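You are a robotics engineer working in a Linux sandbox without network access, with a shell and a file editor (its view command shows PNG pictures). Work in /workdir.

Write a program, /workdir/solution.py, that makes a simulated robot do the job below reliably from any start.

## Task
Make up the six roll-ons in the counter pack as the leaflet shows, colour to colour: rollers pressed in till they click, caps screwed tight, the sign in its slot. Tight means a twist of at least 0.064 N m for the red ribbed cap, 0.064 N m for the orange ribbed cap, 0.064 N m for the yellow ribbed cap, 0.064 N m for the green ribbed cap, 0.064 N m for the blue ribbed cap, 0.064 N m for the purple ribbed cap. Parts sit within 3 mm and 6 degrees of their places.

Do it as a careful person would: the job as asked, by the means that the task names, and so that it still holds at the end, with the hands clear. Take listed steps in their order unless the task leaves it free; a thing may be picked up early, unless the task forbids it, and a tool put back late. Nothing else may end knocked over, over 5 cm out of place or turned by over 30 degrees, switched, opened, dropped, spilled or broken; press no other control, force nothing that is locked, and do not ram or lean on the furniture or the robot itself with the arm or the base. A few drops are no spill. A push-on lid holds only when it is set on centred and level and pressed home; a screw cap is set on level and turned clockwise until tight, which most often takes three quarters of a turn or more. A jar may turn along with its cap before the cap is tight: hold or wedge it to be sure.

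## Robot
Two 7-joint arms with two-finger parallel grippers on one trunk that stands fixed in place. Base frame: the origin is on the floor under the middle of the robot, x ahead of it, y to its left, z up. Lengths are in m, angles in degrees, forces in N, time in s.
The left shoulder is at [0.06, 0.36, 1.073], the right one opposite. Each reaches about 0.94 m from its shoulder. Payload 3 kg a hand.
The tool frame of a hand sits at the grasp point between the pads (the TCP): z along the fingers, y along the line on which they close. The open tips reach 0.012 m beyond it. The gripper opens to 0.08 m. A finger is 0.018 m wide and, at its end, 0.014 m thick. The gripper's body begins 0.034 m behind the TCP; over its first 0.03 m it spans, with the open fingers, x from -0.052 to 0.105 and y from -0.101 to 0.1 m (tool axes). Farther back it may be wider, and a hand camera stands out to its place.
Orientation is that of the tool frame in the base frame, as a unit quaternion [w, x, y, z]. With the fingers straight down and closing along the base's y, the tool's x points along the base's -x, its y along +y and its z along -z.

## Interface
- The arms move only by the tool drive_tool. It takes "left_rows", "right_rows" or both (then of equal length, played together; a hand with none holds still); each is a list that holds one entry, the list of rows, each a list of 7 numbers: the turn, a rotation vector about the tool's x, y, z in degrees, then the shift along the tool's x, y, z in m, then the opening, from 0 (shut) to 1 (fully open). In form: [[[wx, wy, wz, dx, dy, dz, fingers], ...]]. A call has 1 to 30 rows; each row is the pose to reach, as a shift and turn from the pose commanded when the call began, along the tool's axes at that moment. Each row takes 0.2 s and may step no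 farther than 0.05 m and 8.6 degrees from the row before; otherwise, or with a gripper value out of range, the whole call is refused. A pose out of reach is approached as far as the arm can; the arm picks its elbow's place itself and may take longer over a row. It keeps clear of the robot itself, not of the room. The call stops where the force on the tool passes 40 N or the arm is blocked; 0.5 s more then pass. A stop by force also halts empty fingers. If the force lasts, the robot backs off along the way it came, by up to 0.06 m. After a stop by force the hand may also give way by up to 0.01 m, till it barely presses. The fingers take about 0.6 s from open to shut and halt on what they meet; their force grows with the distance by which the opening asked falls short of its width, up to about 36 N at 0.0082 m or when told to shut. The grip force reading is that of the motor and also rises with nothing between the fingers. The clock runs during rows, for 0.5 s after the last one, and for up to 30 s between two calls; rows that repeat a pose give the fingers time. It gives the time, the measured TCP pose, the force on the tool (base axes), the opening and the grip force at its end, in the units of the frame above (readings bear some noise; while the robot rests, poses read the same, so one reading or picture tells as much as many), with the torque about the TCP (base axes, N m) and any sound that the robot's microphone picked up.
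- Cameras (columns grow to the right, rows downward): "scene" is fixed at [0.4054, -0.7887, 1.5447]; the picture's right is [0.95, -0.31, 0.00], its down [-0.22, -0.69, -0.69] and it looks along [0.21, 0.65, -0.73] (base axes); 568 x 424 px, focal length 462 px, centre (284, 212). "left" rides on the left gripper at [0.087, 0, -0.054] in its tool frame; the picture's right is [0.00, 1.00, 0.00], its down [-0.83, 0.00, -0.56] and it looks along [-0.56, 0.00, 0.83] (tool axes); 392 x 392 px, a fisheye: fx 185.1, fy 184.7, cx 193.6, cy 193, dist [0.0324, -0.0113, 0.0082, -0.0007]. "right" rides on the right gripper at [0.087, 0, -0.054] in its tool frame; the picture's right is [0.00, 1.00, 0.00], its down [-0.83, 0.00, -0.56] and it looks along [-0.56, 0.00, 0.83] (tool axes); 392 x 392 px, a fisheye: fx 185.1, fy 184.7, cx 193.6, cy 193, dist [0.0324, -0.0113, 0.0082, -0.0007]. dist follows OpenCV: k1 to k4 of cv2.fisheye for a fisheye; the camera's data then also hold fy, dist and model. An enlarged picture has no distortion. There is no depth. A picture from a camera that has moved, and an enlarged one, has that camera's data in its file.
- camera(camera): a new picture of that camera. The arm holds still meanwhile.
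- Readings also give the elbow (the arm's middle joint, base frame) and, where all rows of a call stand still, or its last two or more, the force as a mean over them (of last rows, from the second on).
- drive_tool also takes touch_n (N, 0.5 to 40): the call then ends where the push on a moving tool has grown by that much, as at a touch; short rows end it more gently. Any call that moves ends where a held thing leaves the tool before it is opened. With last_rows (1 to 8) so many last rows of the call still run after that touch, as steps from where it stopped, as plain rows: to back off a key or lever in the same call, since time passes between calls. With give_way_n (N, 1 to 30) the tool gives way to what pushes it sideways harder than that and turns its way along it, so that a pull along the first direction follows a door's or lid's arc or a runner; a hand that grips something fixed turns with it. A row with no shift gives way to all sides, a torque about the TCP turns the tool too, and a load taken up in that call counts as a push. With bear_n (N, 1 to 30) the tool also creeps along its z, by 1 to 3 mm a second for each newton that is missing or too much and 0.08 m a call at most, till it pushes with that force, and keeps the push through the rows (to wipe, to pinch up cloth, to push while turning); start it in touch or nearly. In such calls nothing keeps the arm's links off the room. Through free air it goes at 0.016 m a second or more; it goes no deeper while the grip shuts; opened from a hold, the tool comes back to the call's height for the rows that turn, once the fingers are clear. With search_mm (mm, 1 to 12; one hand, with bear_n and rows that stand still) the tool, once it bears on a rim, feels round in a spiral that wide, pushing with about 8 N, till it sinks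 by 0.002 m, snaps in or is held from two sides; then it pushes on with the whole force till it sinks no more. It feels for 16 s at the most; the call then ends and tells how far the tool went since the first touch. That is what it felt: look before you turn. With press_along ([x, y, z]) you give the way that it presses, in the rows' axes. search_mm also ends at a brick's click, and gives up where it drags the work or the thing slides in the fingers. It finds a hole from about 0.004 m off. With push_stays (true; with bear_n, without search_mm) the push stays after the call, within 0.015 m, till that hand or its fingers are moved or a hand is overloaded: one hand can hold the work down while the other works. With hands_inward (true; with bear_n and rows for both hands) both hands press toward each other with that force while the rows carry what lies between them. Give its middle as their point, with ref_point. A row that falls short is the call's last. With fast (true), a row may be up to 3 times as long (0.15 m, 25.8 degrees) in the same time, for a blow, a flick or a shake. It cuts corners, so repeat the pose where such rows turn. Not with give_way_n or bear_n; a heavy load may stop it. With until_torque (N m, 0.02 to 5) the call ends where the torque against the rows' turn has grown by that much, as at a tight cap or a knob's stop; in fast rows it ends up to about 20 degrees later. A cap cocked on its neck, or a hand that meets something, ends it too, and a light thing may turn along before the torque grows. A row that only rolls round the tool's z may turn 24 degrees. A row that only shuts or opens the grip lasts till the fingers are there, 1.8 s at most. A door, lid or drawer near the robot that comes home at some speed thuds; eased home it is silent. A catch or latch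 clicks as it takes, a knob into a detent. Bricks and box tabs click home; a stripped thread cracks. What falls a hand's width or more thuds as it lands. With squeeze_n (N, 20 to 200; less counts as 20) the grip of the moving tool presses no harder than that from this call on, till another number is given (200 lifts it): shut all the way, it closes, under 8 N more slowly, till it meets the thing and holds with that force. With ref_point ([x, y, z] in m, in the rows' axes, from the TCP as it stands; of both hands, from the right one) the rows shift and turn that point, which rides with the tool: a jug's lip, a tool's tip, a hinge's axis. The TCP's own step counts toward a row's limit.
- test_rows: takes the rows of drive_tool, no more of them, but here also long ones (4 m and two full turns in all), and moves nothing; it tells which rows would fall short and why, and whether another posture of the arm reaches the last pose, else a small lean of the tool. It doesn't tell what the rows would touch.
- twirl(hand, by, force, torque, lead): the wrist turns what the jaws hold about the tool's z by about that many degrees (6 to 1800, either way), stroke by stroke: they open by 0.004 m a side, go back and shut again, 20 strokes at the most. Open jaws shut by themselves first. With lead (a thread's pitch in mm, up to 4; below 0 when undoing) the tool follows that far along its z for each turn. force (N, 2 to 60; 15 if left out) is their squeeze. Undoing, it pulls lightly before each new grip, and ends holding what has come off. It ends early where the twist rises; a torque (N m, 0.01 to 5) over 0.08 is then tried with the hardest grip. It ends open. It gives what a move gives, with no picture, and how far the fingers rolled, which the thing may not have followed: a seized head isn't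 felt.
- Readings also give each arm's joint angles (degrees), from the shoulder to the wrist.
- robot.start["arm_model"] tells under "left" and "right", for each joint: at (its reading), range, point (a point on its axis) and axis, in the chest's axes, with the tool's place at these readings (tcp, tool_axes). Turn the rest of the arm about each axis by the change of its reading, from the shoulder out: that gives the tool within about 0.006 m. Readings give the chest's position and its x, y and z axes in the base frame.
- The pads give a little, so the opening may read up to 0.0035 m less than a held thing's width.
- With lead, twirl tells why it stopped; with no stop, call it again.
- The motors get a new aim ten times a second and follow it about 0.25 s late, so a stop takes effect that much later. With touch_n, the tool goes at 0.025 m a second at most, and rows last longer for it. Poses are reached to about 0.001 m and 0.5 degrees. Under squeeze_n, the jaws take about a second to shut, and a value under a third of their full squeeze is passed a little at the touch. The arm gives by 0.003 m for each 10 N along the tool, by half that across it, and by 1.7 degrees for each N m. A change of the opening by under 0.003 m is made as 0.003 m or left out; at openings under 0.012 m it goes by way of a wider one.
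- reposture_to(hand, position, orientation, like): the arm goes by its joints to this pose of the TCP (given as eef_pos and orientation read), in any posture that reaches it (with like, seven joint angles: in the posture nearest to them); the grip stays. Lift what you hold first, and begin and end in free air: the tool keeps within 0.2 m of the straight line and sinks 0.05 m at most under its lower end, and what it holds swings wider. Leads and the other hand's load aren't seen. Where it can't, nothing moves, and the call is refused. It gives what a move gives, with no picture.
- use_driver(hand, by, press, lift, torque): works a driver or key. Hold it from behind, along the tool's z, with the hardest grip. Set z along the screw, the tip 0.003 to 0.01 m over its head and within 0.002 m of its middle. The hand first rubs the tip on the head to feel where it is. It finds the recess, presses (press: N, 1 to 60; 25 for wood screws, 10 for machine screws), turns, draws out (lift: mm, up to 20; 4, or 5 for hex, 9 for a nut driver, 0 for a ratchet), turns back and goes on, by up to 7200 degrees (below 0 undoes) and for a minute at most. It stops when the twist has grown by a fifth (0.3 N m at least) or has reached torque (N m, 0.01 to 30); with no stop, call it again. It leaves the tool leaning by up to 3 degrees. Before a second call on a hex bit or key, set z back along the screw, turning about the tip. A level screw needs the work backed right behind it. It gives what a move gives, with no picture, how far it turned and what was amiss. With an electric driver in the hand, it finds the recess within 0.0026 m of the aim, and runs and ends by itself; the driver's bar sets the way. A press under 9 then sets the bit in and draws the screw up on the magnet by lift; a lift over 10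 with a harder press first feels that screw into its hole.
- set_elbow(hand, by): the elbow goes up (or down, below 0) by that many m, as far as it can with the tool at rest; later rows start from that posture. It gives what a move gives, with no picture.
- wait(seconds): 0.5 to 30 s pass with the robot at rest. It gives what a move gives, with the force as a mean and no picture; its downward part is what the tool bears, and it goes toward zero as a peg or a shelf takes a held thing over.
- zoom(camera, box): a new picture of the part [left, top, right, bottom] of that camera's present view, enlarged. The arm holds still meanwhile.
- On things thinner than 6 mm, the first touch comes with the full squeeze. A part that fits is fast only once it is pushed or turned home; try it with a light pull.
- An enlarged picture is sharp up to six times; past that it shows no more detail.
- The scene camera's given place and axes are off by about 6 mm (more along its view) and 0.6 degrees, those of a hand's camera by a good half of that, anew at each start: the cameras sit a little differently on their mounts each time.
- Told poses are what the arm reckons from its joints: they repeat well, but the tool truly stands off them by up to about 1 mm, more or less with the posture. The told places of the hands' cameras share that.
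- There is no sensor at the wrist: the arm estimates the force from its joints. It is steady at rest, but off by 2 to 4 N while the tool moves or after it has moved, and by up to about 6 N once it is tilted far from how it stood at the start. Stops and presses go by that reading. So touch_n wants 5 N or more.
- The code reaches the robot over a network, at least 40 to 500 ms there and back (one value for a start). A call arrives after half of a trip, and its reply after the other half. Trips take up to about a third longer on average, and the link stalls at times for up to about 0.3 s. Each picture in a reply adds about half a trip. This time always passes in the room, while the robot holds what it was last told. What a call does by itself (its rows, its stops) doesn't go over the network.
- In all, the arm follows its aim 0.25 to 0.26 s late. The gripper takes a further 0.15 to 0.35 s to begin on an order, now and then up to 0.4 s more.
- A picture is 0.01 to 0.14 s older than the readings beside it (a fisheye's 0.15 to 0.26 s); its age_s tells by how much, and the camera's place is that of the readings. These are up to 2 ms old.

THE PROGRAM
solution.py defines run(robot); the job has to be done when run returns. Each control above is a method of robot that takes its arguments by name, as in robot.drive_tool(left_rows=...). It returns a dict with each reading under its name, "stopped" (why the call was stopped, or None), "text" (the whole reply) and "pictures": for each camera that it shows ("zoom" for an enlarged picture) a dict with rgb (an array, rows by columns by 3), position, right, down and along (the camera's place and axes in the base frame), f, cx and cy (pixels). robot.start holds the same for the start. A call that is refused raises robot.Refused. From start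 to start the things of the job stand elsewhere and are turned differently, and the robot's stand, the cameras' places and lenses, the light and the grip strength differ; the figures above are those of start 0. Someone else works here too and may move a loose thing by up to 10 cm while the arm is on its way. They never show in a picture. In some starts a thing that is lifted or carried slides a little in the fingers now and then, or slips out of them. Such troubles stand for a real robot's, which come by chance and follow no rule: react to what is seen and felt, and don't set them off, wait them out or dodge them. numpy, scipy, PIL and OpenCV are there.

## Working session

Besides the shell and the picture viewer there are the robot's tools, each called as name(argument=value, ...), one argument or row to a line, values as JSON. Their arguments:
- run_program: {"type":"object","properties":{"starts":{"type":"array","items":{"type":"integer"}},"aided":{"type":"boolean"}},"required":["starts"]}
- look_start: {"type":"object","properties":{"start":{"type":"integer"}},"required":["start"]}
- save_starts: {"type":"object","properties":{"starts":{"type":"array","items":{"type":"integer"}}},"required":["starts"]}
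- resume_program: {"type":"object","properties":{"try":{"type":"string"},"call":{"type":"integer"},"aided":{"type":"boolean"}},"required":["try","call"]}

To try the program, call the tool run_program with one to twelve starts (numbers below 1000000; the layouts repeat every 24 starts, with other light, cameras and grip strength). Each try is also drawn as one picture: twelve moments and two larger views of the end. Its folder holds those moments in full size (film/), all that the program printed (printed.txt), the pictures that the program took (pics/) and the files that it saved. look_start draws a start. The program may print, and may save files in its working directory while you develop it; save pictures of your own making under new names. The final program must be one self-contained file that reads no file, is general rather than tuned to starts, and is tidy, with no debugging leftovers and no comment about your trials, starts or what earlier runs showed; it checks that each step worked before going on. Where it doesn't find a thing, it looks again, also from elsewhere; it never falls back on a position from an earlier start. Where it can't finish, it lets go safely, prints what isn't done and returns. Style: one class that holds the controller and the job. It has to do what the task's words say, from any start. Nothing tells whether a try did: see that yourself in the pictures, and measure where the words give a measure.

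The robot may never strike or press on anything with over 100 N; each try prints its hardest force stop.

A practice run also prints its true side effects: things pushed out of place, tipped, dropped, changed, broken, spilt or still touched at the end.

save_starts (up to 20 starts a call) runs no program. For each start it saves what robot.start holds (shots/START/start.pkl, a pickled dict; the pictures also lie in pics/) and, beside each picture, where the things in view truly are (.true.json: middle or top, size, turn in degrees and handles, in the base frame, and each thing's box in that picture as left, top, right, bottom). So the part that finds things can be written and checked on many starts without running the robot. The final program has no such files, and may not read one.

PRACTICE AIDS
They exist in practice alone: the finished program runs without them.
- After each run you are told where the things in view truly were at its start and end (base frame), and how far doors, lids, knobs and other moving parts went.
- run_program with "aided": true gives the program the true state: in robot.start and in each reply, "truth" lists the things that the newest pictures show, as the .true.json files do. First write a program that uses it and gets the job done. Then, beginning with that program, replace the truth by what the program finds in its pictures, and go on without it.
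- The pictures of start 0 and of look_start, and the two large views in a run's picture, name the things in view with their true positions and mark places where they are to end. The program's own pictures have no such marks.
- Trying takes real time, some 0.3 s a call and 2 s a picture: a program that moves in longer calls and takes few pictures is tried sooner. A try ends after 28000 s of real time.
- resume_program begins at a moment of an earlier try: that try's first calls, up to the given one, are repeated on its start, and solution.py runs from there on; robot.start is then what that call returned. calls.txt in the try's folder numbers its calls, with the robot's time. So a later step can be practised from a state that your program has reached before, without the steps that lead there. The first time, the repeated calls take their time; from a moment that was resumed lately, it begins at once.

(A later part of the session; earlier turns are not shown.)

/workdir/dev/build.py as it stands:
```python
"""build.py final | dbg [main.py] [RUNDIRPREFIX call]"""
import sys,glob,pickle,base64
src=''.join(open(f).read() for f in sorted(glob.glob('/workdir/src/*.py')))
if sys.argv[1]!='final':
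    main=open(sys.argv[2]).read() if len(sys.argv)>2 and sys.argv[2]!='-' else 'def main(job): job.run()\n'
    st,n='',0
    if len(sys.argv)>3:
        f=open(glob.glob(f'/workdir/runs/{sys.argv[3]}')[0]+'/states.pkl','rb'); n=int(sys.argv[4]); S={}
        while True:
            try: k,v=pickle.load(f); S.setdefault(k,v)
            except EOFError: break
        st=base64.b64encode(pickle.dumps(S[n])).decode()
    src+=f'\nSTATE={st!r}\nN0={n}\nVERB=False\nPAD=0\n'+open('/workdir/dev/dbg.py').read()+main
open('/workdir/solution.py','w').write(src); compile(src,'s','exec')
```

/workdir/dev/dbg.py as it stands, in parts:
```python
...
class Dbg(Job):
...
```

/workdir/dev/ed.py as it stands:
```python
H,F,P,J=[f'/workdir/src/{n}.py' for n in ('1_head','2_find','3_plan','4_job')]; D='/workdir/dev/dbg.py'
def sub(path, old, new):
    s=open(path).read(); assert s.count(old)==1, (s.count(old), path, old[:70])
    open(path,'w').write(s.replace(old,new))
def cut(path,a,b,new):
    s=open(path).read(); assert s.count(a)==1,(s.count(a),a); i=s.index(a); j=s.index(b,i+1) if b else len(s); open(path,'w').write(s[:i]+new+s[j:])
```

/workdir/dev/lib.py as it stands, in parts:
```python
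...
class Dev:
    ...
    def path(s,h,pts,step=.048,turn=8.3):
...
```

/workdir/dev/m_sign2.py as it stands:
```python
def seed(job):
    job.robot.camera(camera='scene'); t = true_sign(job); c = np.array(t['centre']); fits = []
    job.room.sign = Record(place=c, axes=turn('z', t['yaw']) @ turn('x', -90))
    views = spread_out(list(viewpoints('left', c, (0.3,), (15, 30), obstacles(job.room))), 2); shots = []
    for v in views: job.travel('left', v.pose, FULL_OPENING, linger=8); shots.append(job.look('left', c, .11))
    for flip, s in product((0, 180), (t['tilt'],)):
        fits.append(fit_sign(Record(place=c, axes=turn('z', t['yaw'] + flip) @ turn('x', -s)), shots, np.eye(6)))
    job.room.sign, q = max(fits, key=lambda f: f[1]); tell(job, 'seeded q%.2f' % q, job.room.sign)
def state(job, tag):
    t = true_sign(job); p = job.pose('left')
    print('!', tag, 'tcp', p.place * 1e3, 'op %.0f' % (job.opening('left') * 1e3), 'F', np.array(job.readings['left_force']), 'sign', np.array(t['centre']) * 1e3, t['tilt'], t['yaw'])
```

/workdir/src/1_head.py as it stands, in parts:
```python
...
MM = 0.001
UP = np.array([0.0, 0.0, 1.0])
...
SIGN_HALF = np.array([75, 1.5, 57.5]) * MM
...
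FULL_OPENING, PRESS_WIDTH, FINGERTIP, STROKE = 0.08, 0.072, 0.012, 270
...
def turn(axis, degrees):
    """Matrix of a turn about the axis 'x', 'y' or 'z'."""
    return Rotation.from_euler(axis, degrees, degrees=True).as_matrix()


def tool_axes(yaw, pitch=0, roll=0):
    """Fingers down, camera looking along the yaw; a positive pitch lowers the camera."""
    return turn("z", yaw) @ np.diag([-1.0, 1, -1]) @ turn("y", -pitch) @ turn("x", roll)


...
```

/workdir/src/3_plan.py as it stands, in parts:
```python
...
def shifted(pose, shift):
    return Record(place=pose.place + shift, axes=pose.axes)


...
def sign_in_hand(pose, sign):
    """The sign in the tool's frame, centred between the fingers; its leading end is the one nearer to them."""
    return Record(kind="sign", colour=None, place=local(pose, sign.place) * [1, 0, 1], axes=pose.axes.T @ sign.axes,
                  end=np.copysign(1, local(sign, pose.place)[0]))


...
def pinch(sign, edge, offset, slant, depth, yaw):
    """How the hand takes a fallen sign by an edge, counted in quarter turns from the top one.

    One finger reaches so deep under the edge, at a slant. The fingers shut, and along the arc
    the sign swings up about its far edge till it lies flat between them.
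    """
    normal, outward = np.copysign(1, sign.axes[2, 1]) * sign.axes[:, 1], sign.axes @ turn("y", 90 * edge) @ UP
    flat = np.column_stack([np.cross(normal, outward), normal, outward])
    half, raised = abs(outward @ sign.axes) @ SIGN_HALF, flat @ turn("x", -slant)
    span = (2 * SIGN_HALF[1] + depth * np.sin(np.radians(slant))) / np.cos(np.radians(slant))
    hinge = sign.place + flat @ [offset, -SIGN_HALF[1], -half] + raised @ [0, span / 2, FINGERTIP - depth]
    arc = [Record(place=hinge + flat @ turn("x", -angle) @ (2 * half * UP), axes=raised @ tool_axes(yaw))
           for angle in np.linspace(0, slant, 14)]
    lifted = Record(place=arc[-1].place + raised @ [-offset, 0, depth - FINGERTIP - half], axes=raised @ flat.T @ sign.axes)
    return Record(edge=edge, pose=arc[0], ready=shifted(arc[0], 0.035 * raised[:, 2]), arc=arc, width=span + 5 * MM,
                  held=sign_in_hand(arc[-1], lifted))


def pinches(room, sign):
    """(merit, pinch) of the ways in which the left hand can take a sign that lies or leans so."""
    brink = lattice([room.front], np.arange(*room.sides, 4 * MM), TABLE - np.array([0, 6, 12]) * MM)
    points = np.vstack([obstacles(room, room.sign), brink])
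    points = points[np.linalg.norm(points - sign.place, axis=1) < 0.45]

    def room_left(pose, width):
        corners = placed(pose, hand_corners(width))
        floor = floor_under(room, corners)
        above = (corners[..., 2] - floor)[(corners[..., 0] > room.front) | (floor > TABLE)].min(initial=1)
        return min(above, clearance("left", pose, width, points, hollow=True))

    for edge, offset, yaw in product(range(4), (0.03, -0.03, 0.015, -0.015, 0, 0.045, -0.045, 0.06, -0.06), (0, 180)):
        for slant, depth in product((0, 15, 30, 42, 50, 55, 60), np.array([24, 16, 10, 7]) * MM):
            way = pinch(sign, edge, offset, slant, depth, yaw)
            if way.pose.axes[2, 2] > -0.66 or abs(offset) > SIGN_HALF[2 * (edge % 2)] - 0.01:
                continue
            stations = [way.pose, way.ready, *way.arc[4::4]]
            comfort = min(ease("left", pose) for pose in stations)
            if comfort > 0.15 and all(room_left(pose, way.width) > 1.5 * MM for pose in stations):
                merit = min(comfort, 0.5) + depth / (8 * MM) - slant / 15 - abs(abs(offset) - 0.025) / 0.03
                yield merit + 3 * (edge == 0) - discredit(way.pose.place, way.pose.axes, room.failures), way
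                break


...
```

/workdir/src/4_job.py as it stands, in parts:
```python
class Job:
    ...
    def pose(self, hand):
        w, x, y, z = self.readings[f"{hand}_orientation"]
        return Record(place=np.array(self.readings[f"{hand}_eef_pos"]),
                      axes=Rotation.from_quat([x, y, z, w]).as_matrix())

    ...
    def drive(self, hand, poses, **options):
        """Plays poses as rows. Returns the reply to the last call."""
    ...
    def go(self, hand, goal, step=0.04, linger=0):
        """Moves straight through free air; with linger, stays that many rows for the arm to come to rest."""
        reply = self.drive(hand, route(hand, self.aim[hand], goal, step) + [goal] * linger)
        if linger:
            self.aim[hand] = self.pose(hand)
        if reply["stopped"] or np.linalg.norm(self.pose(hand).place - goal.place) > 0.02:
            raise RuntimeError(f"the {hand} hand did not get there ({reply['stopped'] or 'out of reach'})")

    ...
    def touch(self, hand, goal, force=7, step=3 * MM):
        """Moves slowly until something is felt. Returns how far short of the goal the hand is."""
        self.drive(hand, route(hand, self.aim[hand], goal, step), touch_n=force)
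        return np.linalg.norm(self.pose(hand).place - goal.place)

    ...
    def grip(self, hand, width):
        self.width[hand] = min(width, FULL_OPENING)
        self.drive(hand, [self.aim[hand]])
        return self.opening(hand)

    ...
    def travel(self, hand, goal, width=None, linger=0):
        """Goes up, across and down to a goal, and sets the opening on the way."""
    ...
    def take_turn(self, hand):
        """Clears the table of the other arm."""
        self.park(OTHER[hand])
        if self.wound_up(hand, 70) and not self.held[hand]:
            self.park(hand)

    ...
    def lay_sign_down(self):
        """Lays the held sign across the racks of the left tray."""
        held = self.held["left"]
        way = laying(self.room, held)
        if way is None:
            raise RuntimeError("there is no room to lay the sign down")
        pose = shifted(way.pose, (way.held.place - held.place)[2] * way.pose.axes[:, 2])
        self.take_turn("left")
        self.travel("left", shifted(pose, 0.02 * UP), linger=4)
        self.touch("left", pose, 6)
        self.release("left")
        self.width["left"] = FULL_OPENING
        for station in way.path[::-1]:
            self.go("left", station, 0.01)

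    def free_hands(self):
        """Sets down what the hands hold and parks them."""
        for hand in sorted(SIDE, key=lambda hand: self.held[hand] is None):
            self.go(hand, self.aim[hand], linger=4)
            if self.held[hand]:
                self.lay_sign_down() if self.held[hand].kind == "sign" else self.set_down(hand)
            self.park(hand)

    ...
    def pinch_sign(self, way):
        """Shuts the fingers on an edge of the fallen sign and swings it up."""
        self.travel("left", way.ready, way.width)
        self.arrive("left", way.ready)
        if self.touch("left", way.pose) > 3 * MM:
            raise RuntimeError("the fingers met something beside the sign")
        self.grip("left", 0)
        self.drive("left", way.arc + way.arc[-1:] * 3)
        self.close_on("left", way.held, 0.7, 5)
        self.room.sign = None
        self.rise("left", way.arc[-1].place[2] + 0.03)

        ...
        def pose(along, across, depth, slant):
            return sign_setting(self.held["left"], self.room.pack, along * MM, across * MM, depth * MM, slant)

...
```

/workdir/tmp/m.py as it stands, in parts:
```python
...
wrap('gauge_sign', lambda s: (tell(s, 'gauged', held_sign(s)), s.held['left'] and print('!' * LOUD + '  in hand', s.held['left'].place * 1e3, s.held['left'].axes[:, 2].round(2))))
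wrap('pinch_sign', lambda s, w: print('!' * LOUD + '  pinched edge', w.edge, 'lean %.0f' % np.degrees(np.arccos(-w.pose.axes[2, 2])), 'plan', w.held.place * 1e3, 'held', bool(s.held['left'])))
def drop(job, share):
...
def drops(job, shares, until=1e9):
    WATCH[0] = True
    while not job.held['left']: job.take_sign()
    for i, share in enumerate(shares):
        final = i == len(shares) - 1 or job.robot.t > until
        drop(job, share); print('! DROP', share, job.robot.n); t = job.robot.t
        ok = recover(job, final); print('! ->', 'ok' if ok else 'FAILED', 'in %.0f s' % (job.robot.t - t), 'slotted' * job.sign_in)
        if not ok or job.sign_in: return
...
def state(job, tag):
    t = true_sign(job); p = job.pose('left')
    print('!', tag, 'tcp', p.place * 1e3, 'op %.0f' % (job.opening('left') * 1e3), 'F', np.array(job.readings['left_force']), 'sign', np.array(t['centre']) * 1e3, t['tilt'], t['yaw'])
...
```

resume_program(
  try="053_start48",
  call=470,
  aided=true,
)

```text
start 48: the program ran to its end; ended at 1459 s after 271 calls; force stops 0; side effects: none; picture: runs/059_start48/film.png
truly, at the start (base frame, m): counter pack middle [0.683, -0.067, 0.755], turned 71.0 degrees; red slim bottle middle [0.76, 0.17, 0.756], turned 178.0 degrees; orange slim bottle middle [0.611, 0.29, 0.778], turned -165.0 degrees; yellow slim bottle middle [0.762, 0.332, 0.778], turned 135.0 degrees; green slim bottle middle [0.608, 0.369, 0.778], turned 92.0 degrees; blue slim bottle middle [0.546, 0.139, 0.772], turned 137.0 degrees; purple slim bottle middle [0.721, 0.117, 0.757], turned -21.0 degrees; black sign middle [0.813, 0.259, 0.805], turned -89.0 degrees; roller plug middle [0.594, -0.321, 0.753], turned 84.0 degrees; red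 ribbed cap middle [0.579, -0.463, 0.756], turned -164.0 degrees; roller plug middle [0.826, -0.223, 0.747], turned 122.0 degrees; orange ribbed cap middle [0.731, -0.475, 0.757], turned -111.0 degrees; roller plug middle [0.545, -0.249, 0.747], turned 64.0 degrees; yellow ribbed cap middle [0.659, -0.223, 0.75], turned 170.0 degrees; roller plug middle [0.676, -0.274, 0.753], turned -108.0 degrees; green ribbed cap middle [0.811, -0.517, 0.75], turned 95.0 degrees
truly, at the end (base frame, m): counter pack middle [0.652, -0.04, 0.755], turned 72.0 degrees; red slim bottle middle [0.62, -0.095, 0.778], turned -102.0 degrees; orange slim bottle middle [0.639, -0.036, 0.778], turned 46.0 degrees; yellow slim bottle middle [0.658, 0.023, 0.778], turned -14.0 degrees; green slim bottle middle [0.668, -0.111, 0.778], turned -57.0 degrees; blue slim bottle middle [0.687, -0.051, 0.778], turned -12.0 degrees; purple slim bottle middle [0.705, 0.009, 0.778], turned -115.0 degrees; black sign middle [0.607, -0.026, 0.807], turned 72.0 degrees; roller plug middle [0.594, -0.321, 0.753], turned 84.0 degrees; red ribbed cap middle [0.579, -0.463, 0.756], turned -164.0 degrees; roller plug middle [0.826, -0.223, 0.747], turned 122.0 degrees; orange ribbed cap middle [0.731, -0.475, 0.757], turned -111.0 degrees; roller plug middle [0.545, -0.249, 0.747], turned 64.0 degrees; yellow ribbed cap middle [0.659, -0.223, 0.75], turned 170.0 degrees; green ribbed cap middle [0.811, -0.517, 0.75], turned 95.0 degrees; blue ribbed cap middle [0.869, -0.411, 0.75], turned 3.0 degrees
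!  inspected [813.8 258.7 805.5] lean 3 top to 1 err [ 0.2  0.3 -0.5] 4
! DROP 0.15 490
!  surveyed [817.  168.6 764.4] lean 103 top to -30 err [0.  0.4 0.6] 102
!  inspected [817.3 168.5 764.7] lean 101 top to -30 err [-0.3  0.5  0.3] 102
!  pinched edge 2 lean 30 plan [-30.    0.   59.5] held True
!  gauged [631.5 150.6 941.8] lean 179 top to -23 err [0.5 0.4 1.2] 178
!  in hand [-31.5   0.   58.5] [-0.  0.  1.]
Setback 578 the sign slipped out of the fingers
!  surveyed [661.8 242.5 770. ] lean 90 top to -91 err [ 0.2  0.5 -1. ] 90
!  inspected [661.6 242.4 769.7] lean 89 top to -91 err [ 0.4  0.6 -0.7] 90
!  pinched edge 0 lean 34 plan [-30.   -0.   59.5] held True
!  gauged [631.  149.3 940.7] lean 1 top to -156 err [-0.  -0.3 -0.7] 1
!  in hand [-31.1   0.   58.8] [ 0.  0. -1.]
!  surveyed [606.4 -24.6 807.5] lean 2 top to -18 err [ 0.6 -1.4 -0.5] 1
! -> ok in 448 s slotted
END 741 calls t 1457.2 cpu 145 done 6 fast 6 sign True
```

```bash
cd /workdir && ls runs/059_start48 && sed -n '/^ *57[0-9]/p;/^ *58[0-2]/p' runs/059_start48/calls.txt | cut -c1-200; cat dev/dbg.py | head -90
```

```text
calls.txt
film
film.png
log.txt
pics
printed.txt
shots.pkl
solution.py
states.pkl
570 1150.4 s drive_tool
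571 1154.8 s drive_tool
572 1155.0 s zoom
573 1159.3 s drive_tool
574 1159.4 s zoom
575 1162.8 s drive_tool
576 1198.9 s drive_tool
577 1201.2 s drive_tool
578 1203.5 s drive_tool
579 1205.1 s drive_tool
580 1207.3 s drive_tool
581 1212.5 s drive_tool
582 1217.3 s reposture_to


# ---- debugging harness (aided runs only) ----
import pickle, time, base64, traceback
np.set_printoptions(precision=1, suppress=True, linewidth=200)
_print = print; LOG = open('log.txt', 'w')
def print(*a, **k):
    _print(*a, file=LOG, flush=True)
    if str(a[0] if a else '').startswith(('Setback', 'END', 'Trace', 'Not', 'Done', '!')): _print(*a)
MAX_SETBACKS = 5
class Spy:
    def __init__(s, robot): s.r, s.n, s.truth, s.start, s.Refused, s.t = robot, N0, robot.start.get('truth') or [], dict(robot.start), robot.Refused, 0; s.last = {}
    def __getattr__(s, name):
        def f(**k):
            r = getattr(s.r, name)(**k); s.n += 1; s.t = r.get('t', s.t); s.last = r
            if r.get('truth') is not None: s.truth = r['truth']
            extra = [l for l in r['text'].split('\n') if not any(l.startswith(w) for w in ('left_', 'right_', 'chest', 't:')) and 'stops so far' not in l and 'joints allow' not in l] if name != 'zoom' else []
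            if extra and (VERB or 'touch_n' not in k): print(f'   [{s.n}]', ' | '.join(extra)[:260])
            return r
        return f
def brief(a):
    if isinstance(a, Record):
        if hasattr(a, 'way'): return f'{a.hand} {a.way} m{a.merit:.1f} {a.part.kind}{a.part.colour} {a.part.centre*1e3} yaw{attitude(a.hand,a.pose)[1]-easy_yaw(a.hand,a.pose):.0f} lean{np.degrees(np.linalg.norm(attitude(a.hand,a.pose)[0])):.0f}'
        return ''
    if isinstance(a, np.ndarray): return str(a * 1e3)
    return str(a) if isinstance(a, (str, int, float)) else ''
class Dbg(Job):
    def err(s, p):
        T = [t for t in s.robot.truth if p.kind in t['name'] and (p.colour is None or COLOURS[p.colour] in t['name'])]
        if not T: return None, 'no truth'
        t = min(T, key=lambda t: np.linalg.norm(p.centre - t['centre'])); e = (np.array(t['centre']) - p.centre) * 1e3
        if p.kind == 'plug' and np.linalg.norm(e) > 15: return None, 'no truth'
        return e, f"tilt {t['tilt']} (est {np.degrees(np.arccos(np.clip(p.axis[2], -1, 1))):.0f})"
    def pack_err(s):
        T = [t for t in s.robot.truth if 'pack' in t['name']]
        return f"pack err {(T[0]['centre'] - s.room.pack.place)[:2] * 1e3} {wrapped(T[0]['yaw'] - s.room.pack.yaw):.1f}" if T else ''
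    def look(s, hand, point, half):
        p = super().look(hand, point, half)
        open('shots.pkl', 'ab').write(pickle.dumps((s.robot.n, {k: v for k, v in vars(p).items() if k not in ('rgb', 'labels', 'gaps')}, s.mount[hand], s.white[hand], s.robot.truth))); return p
    def survey(s):
        super().survey(); r = s.room
        print('  survey', s.pack_err(), 'sign', r.sign is not None, ' '.join(f'{p.kind[0]}{p.colour if p.colour is not None else ""}:{p.quality*100:.0f}' for p in r.parts), 'mount', s.mount['left'] * 1e3, s.mount['right'] * 1e3)
    def sight_pack(s, hand, above):
        old = s.room.pack
        try: return super().sight_pack(hand, above)
        finally:
            o = f'  sight {s.pack_err()} moved {(s.room.pack.place - old.place)[:2] * 1e3} {s.room.pack.yaw-old.yaw:.1f}'
            if s.held[hand] and s.held[hand].kind != 'sign':
                e, t = s.err(in_room(s.pose(hand), s.held[hand])); o += f' HELD {s.held[hand].kind} {None if e is None else e @ s.pose(hand).axes} {t}'
                if e is not None and np.linalg.norm(e) > 4: o = '!' + o
            if s.held[hand] and s.held[hand].kind == 'sign':
                T = [t for t in s.robot.truth if 'sign' in t['name']]
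                if T: o += f" HELD sign {(T[0]['centre'] - placed(s.pose(hand), s.held[hand].place)) @ s.pose(hand).axes * 1e3} tilt {T[0]['tilt']}"
            print(o)
    def inspect(s, g):
        p = super().inspect(g); print(f'  INSP {p.kind} q{p.quality:.2f} vote {p.vote:.2f} err', *s.err(p)); return p
    def rocking(s, hand):
        r = super().rocking(hand)
        if len(r) < 8: print('  rocking', len(r) // 4)
        return r
    def touch(s, hand, goal, *a):
        import inspect as I
        if I.stack()[1].function == 'withdraw': print('! came along', s.robot.n, s.opening(hand))
        d = super().touch(hand, goal, *a); print(f'  touch [{s.robot.n}] short {d*1e3:.1f} z {s.pose(hand).place[2]*1e3:.1f} F{np.array(s.readings[hand+"_force"])}'); return d
    def bear(s, hand, force, still, poses=(), **o):
        r = super().bear(hand, force, still, poses, **o); print(f'  bear [{s.robot.n}] {force} {"search" if "search_mm" in o else ""} at {s.pose(hand).place*1e3} F{np.array(s.readings[hand+"_force"])} op {s.opening(hand)*1e3:.1f}'); return r
    def close_on(s, hand, held, a, b):
        super().close_on(hand, held, a, b); print(f'  grip {s.opening(hand)*1e3:.1f} F{np.array(s.readings[hand+"_force"])}')
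    def rise(s, hand, height):
        import inspect as I
        if I.stack()[1].function == 'wipe': print('  wiped F', np.array(s.readings[hand+'_force']), s.pose(hand).place*1e3)
        super().rise(hand, height)
    def leave_edge(s, hand):
        a = s.aim[hand].place; super().leave_edge(hand)
        if s.aim[hand].place[0] > a[0] + .01: print('  inland', (s.aim[hand].place - a) * 1e3)
    def clings(s, hand, held, gap):
        r = super().clings(hand, held, gap); e = s.err(in_room(s.pose(hand), held))[0]; y = None if e is None else round((e @ s.pose(hand).axes)[1], 1)
        print(('!' if not r and (y and abs(y) > .8 * gap / MM) else '') + f'  clings [{s.robot.n}] {r} true y {y}'); return r
    def free_hands(s):
        s.setbacks = getattr(s, 'setbacks', -1) + 1
        if 'left the tool' in str(getattr(s.robot, 'last', {}).get('stopped')) or s.sign_in: s.setbacks -= 1
        if s.setbacks > MAX_SETBACKS: raise Exception('too many setbacks')
        super().free_hands()
    def advance(s, kind):
        s.idle = getattr(s, 'idle', 0) + 1 if getattr(s, 'ndone', -1) == len(s.done) else 0; s.ndone = len(s.done)
        if s.idle > 6: raise Exception('no progress')
        super().advance(kind)
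    def checkpoint(s):
        st = {k: v for k, v in vars(s).items() if k not in ('robot', 'lens', 'readings')}
        st['lens'] = {h: {**{k: s.lens[h][k] for k in ('f', 'cx', 'cy')}, 'rgb': [0] * 392} for h in SIDE}
```

View /workdir/runs/059_start48/film.png

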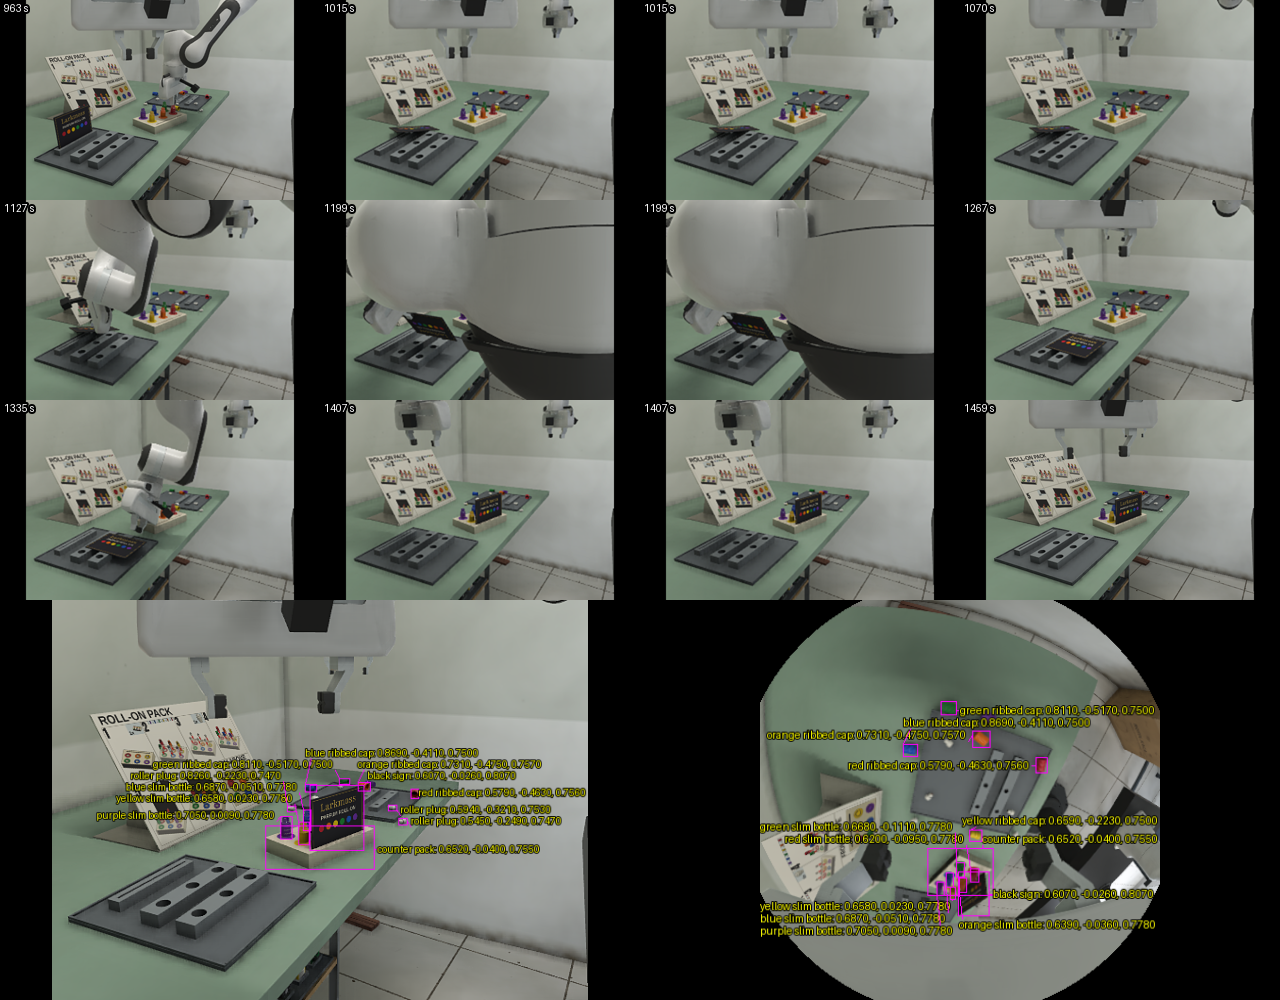

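```bash
cd /workdir && cut -c1-260 runs/059_start48/log.txt | grep -v '^\*' | head -70; sed -n 90,130p dev/dbg.py | cut -c1-260
```

```text
!  inspected [813.8 258.7 805.5] lean 3 top to 1 err [ 0.2  0.3 -0.5] 4
  touch [483] short 0.5 z 849.2 F[0.2 0.7 1.2]
  grip 2.6 F[-0.5  0.6  1.4]
! DROP 0.15 490
[494 t1018 c1 q-1,-1] survey
  survey pack err [ 0.1 -0.6] 0.4 sign True c1:91 c4:86 c0:80 c5:75 p:73 c3:72 p:70 c2:69 p:67 p:63 p:62 p:60 mount [ 0.4  0.9  4.5 -0.4  0.1  0.3] [ 0.1  3.7 -1.2 -0.2  0.1  0.2]
!  surveyed [817.  168.6 764.4] lean 103 top to -30 err [0.  0.4 0.6] 102
[553 t1076 c31 q22,27] recover_sign
!  inspected [817.3 168.5 764.7] lean 101 top to -30 err [-0.3  0.5  0.3] 102
  touch [565] short 0.5 z 785.3 F[ 0.2  1.  -0.4]
  grip 2.2 F[-0.8  1.2 -2.7]
!  pinched edge 2 lean 30 plan [-30.    0.   59.5] held True
[569 t1144 c34 q52,22] gauge_sign
!  gauged [631.5 150.6 941.8] lean 179 top to -23 err [0.5 0.4 1.2] 178
!  in hand [-31.5   0.   58.5] [-0.  0.  1.]
[575 t1163 c34 q65,22] lay_sign_down
Setback 578 the sign slipped out of the fingers
[583 t1219 c97 q-0,22] survey
  survey pack err [ 0.1 -0.4] 0.4 sign True c1:90 c4:88 c0:80 c5:76 c3:70 p:69 c2:67 p:66 p:64 p:60 p:60 p:57 mount [ 0.4  0.9  4.5 -0.4  0.1  0.3] [ 0.1  3.7 -1.2 -0.2  0.1  0.2]
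!  surveyed [661.8 242.5 770. ] lean 90 top to -91 err [ 0.2  0.5 -1. ] 90
[642 t1277 c125 q22,53] recover_sign
!  inspected [661.6 242.4 769.7] lean 89 top to -91 err [ 0.4  0.6 -0.7] 90
  touch [655] short 0.8 z 775.8 F[-0.5  0.3  0.3]
  grip 2.2 F[-1.6  0.4 -1.9]
!  pinched edge 0 lean 34 plan [-30.   -0.   59.5] held True
[659 t1352 c128 q30,-1] gauge_sign
!  gauged [631.  149.3 940.7] lean 1 top to -156 err [-0.  -0.3 -0.7] 1
!  in hand [-31.1   0.   58.8] [ 0.  0. -1.]
  sight pack err [ 0.4 -0.1] 0.4 moved [-0.3 -0.4] 0.0 HELD sign [-0.2  0.6  0.6] tilt 0
  touch [671] short 1.2 z 884.4 F[ 0.  -0.4  0.2]
  touch [673] short 0.9 z 882.1 F[-0.6 -0.3  0.1]
  touch [674] short 0.7 z 880.6 F[-1.5  1.2 -1.9]
  touch [675] short 0.9 z 878.8 F[-1.3 -0.9 -0.8]
  touch [676] short 0.3 z 877.5 F[-1.   0.2 -0.4]
  touch [677] short 5.2 z 867.6 F[-0.8  0.3  1.1]
[680 t1394 c128 q52,-3] survey
  survey pack err [-0.1 -0.4] -0.3 sign True c1:90 c4:89 c0:81 c5:73 c3:72 c2:71 p:70 p:69 p:62 p:61 p:57 p:55 mount [ 0.4  0.9  4.5 -0.4  0.1  0.3] [ 0.1  3.7 -1.2 -0.2  0.1  0.2]
!  surveyed [606.4 -24.6 807.5] lean 2 top to -18 err [ 0.6 -1.4 -0.5] 1
! -> ok in 448 s slotted
END 741 calls t 1457.2 cpu 145 done 6 fast 6 sign True
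        st['lens'] = {h: {**{k: s.lens[h][k] for k in ('f', 'cx', 'cy')}, 'rgb': [0] * 392} for h in SIDE}
        st['readings'] = {k: v for k, v in s.readings.items() if k not in ('pictures', 'truth')}
        open('states.pkl', 'ab').write(pickle.dumps((s.robot.n, st)))
def logged(name, save):
    inner = getattr(Dbg, name)
    def f(s, *a, **k):
        if save: s.checkpoint()
        print(f'{"*" if save else ""}[{s.robot.n} t{s.robot.t:.0f} c{time.process_time():.0f} q{s.readings["left_joint angles"][2]:.0f},{s.readings["right_joint angles"][2]:.0f}] {name}', *map(brief, a))
        try: return inner(s, *a, **k)
        except RuntimeError: s.checkpoint(); raise
    setattr(Dbg, name, f)
for name in ('pick', 'hand_over', 'put_in', 'set_down', 'slide_tray', 'make_room', 'advance', 'secure', 'drag', 'wipe', 'set_aside', 'take_sign', 'slot_sign', 'recover_sign', 'scoop_sign', 'gauge_sign', 'lay_sign_down', 'survey', 'seek_pack', 'free_hands'):
    if hasattr(Dbg, name): logged(name, name in ('advance', 'secure', 'take_sign', 'slot_sign', 'put_in', 'hand_over', 'free_hands', 'slide_tray'))
def run(robot):
    spy = Spy(robot)
    if STATE:
        job = Dbg.__new__(Dbg); vars(job).update(pickle.loads(base64.b64decode(STATE))); job.robot = spy
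    else: job = Dbg(spy)
    try: main(job)
    except Exception as e: print('Trace', e if type(e) is Exception else traceback.format_exc()[-420:])
    print('END', spy.n, 'calls t', spy.t, 'cpu %.0f' % time.process_time(), 'done', len(job.done), 'fast', len(job.fast), 'sign', job.sign_in)
```

```bash
cd /workdir && cat > tmp/e1.py <<'EOF'
import sys
sys.path.insert(0,'/workdir/dev')
from ed import *
cut(P, '    hinge = sign.place + flat @ [offset, -SIGN_HALF[1]', 'def pinches(room, sign):', '''    hinge = sign.place + flat @ [offset, -SIGN_HALF[1], -half]
    arc = [Record(place=hinge + flat @ turn("x", -share * slant) @ (2 * half * UP)
                  + raised @ [0, (1 - share) * span / 2, FINGERTIP - depth], axes=raised @ tool_axes(yaw))
           for share in np.linspace(0, 1, 14)]
    lifted = Record(place=hinge + raised @ [-offset, 0, half], axes=raised @ flat.T @ sign.axes)
    return Record(edge=edge, pose=arc[0], ready=shifted(arc[0], 0.035 * raised[:, 2]), arc=arc, width=span + 5 * MM,
                  held=sign_in_hand(arc[-1], lifted))


''')
cut(J, '        pose = shifted(way.pose, (way.held.place - held.place)[2]', '    def free_hands(self):', '''        arc = [shifted(pose, (way.held.place - held.place)[2] * pose.axes[:, 2]) for pose in way.arc[::-1]]
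        self.take_turn("left")
        self.travel("left", shifted(arc[0], 0.02 * UP), linger=4)
        self.touch("left", arc[0], 5)
        self.held["left"] = None
        self.grip("left", way.width)
        self.drive("left", arc[:-1])
        self.go("left", way.ready, 0.005)

''')
sub(J, '''        self.drive("left", way.arc + way.arc[-1:] * 3)
''', '''        self.drive("left", way.arc + [shifted(way.arc[-1], 0.01 * UP)] * 3)
''')
sub(D, "'scoop_sign'", "'pinch_sign'")
EOF
python3 tmp/e1.py && (cat dev/m_sign.py dev/m_sign2.py; cat <<'EOF'
LOUD=1
_l = Dbg.lay_sign_down
def lay(s):
    _l(s); s.robot.camera(camera='scene'); state(s, 'laid')
Dbg.lay_sign_down = lay
def main(job):
    drops(job, (.15, .5, .8, 1.2, 2))
EOF
) > tmp/m.py; python3 dev/build.py dbg tmp/m.py 053_start48 470
```

```text
(no output)
```

resume_program(
  try="053_start48",
  call=470,
  aided=true,
)

```text
start 48: the program ran to its end; ended at 1692 s after 408 calls; force stops 0; side effects: none; picture: runs/060_start48/film.png
truly, at the start (base frame, m): counter pack middle [0.683, -0.067, 0.755], turned 71.0 degrees; red slim bottle middle [0.76, 0.17, 0.756], turned 178.0 degrees; orange slim bottle middle [0.611, 0.29, 0.778], turned -165.0 degrees; yellow slim bottle middle [0.762, 0.332, 0.778], turned 135.0 degrees; green slim bottle middle [0.608, 0.369, 0.778], turned 92.0 degrees; blue slim bottle middle [0.546, 0.139, 0.772], turned 137.0 degrees; purple slim bottle middle [0.721, 0.117, 0.757], turned -21.0 degrees; black sign middle [0.813, 0.259, 0.805], turned -89.0 degrees; roller plug middle [0.594, -0.321, 0.753], turned 84.0 degrees; red ribbed cap middle [0.579, -0.463, 0.756], turned -164.0 degrees; roller plug middle [0.826, -0.223, 0.747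], turned 122.0 degrees; orange ribbed cap middle [0.731, -0.475, 0.757], turned -111.0 degrees; roller plug middle [0.545, -0.249, 0.747], turned 64.0 degrees; yellow ribbed cap middle [0.659, -0.223, 0.75], turned 170.0 degrees; roller plug middle [0.676, -0.274, 0.753], turned -108.0 degrees; green ribbed cap middle [0.811, -0.517, 0.75], turned 95.0 degrees
truly, at the end (base frame, m): counter pack middle [0.652, -0.041, 0.755], turned 73.0 degrees; red slim bottle middle [0.62, -0.095, 0.778], turned -102.0 degrees; orange slim bottle middle [0.639, -0.037, 0.778], turned 47.0 degrees; yellow slim bottle middle [0.657, 0.023, 0.778], turned -14.0 degrees; green slim bottle middle [0.668, -0.111, 0.778], turned -57.0 degrees; blue slim bottle middle [0.687, -0.052, 0.778], turned -12.0 degrees; purple slim bottle middle [0.705, 0.008, 0.778], turned -115.0 degrees; black sign middle [0.754, 0.087, 0.748], turned -20.0 degrees; roller plug middle [0.594, -0.321, 0.753], turned 84.0 degrees; red ribbed cap middle [0.579, -0.463, 0.756], turned -164.0 degrees; roller plug middle [0.826, -0.223, 0.747], turned 122.0 degrees; orange ribbed cap middle [0.731, -0.475, 0.757], turned -111.0 degrees; roller plug middle [0.545, -0.249, 0.747], turned 64.0 degrees; yellow ribbed cap middle [0.659, -0.223, 0.75], turned 170.0 degrees; roller plug middle [0.676, -0.274, 0.753], turned -108.0 degrees; green ribbed cap middle [0.811, -0.517, 0.75], turned 95.0 degrees
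!  inspected [813.7 258.6 805.5] lean 2 top to 1 err [ 0.3  0.4 -0.5] 4
! DROP 0.15 490
!  surveyed [814.2 172.2 765.9] lean 103 top to -31 err [-0.2 -0.2  0.1] 102
!  inspected [814.5 171.8 765.8] lean 104 top to -31 err [-0.5  0.2  0.2] 102
!  pinched edge 2 lean 28 plan [-30.    0.   53.5] held True
!  gauged [633.1 150.6 947.6] lean 177 top to -0 err [-0.1  0.4  0.4] 177
!  in hand [-33.    0.   52.7] [-0.1  0.   1. ]
! laid tcp [631.9 187.4 802.3] op 24 F [-1.8  1.5 -1.9] sign [663. 272. 769.] 90 -9.0
!  surveyed [663.  273.  769.7] lean 89 top to 81 err [ 0.  -1.  -0.7] 90
!  inspected [662.7 273.  769.8] lean 90 top to 81 err [ 0.3 -1.  -0.8] 90
!  pinched edge 0 lean 35 plan [-45.    0.   59.5] held True
!  gauged [646.5 150.2 941.3] lean 1 top to -180 err [-0.5 -0.2 -0.3] 1
!  in hand [-46.5   0.   58.5] [ 0.  0. -1.]
! -> ok in 337 s 
! DROP 0.5 672
!  surveyed [753.   86.8 748.4] lean 93 top to -110 err [ 1.   0.2 -0.4] 94
!  inspected [752.8  86.5 748.1] lean 93 top to -110 err [ 1.2  0.5 -0.1] 94
Setback 739 there is no way to get under the sign
!  surveyed [753.   86.8 748.4] lean 93 top to -110 err [ 1.   0.2 -0.4] 94
!  inspected [752.6  86.4 747.9] lean 93 top to -110 err [1.4 0.6 0.1] 94
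Setback 809 there is no way to get under the sign
!  surveyed [753.1  86.7 748.5] lean 93 top to -110 err [ 0.9  0.3 -0.5] 94
!  inspected [752.8  86.3 747.8] lean 93 top to -110 err [1.2 0.7 0.2] 94
Setback 878 there is no way to get under the sign
! -> FAILED in 334 s 
END 878 calls t 1692.2 cpu 216 done 6 fast 6 sign False
```

```bash
cd /workdir && ls runs/060_start48/film | tail -5; cat dev/last.py; python3 dev/last.py 2
```

```text
07_1405s.png
08_1479s.png
09_1564s.png
10_1649s.png
11_1692s.png
import sys,glob
from PIL import Image
d=sorted(glob.glob('/workdir/runs/*'))[-1] if len(sys.argv)<3 else glob.glob('/workdir/runs/'+sys.argv[2])[0]
fs=sorted(glob.glob(d+'/pics/*zoom.png'),key=lambda f:int(f.split('/')[-1].split('_')[0]))[-int(sys.argv[1]):]
o=Image.new('RGB',(392*min(len(fs),4),392*((len(fs)+3)//4)))
for i,f in enumerate(fs): o.paste(Image.open(f).convert('RGB').resize((392,392)),(392*(i%4),392*(i//4)))
o.save('/workdir/tmp/a.png'); print(d,[f.split('/')[-1][:4] for f in fs])
/workdir/runs/060_start48 ['935_', '937_']
```

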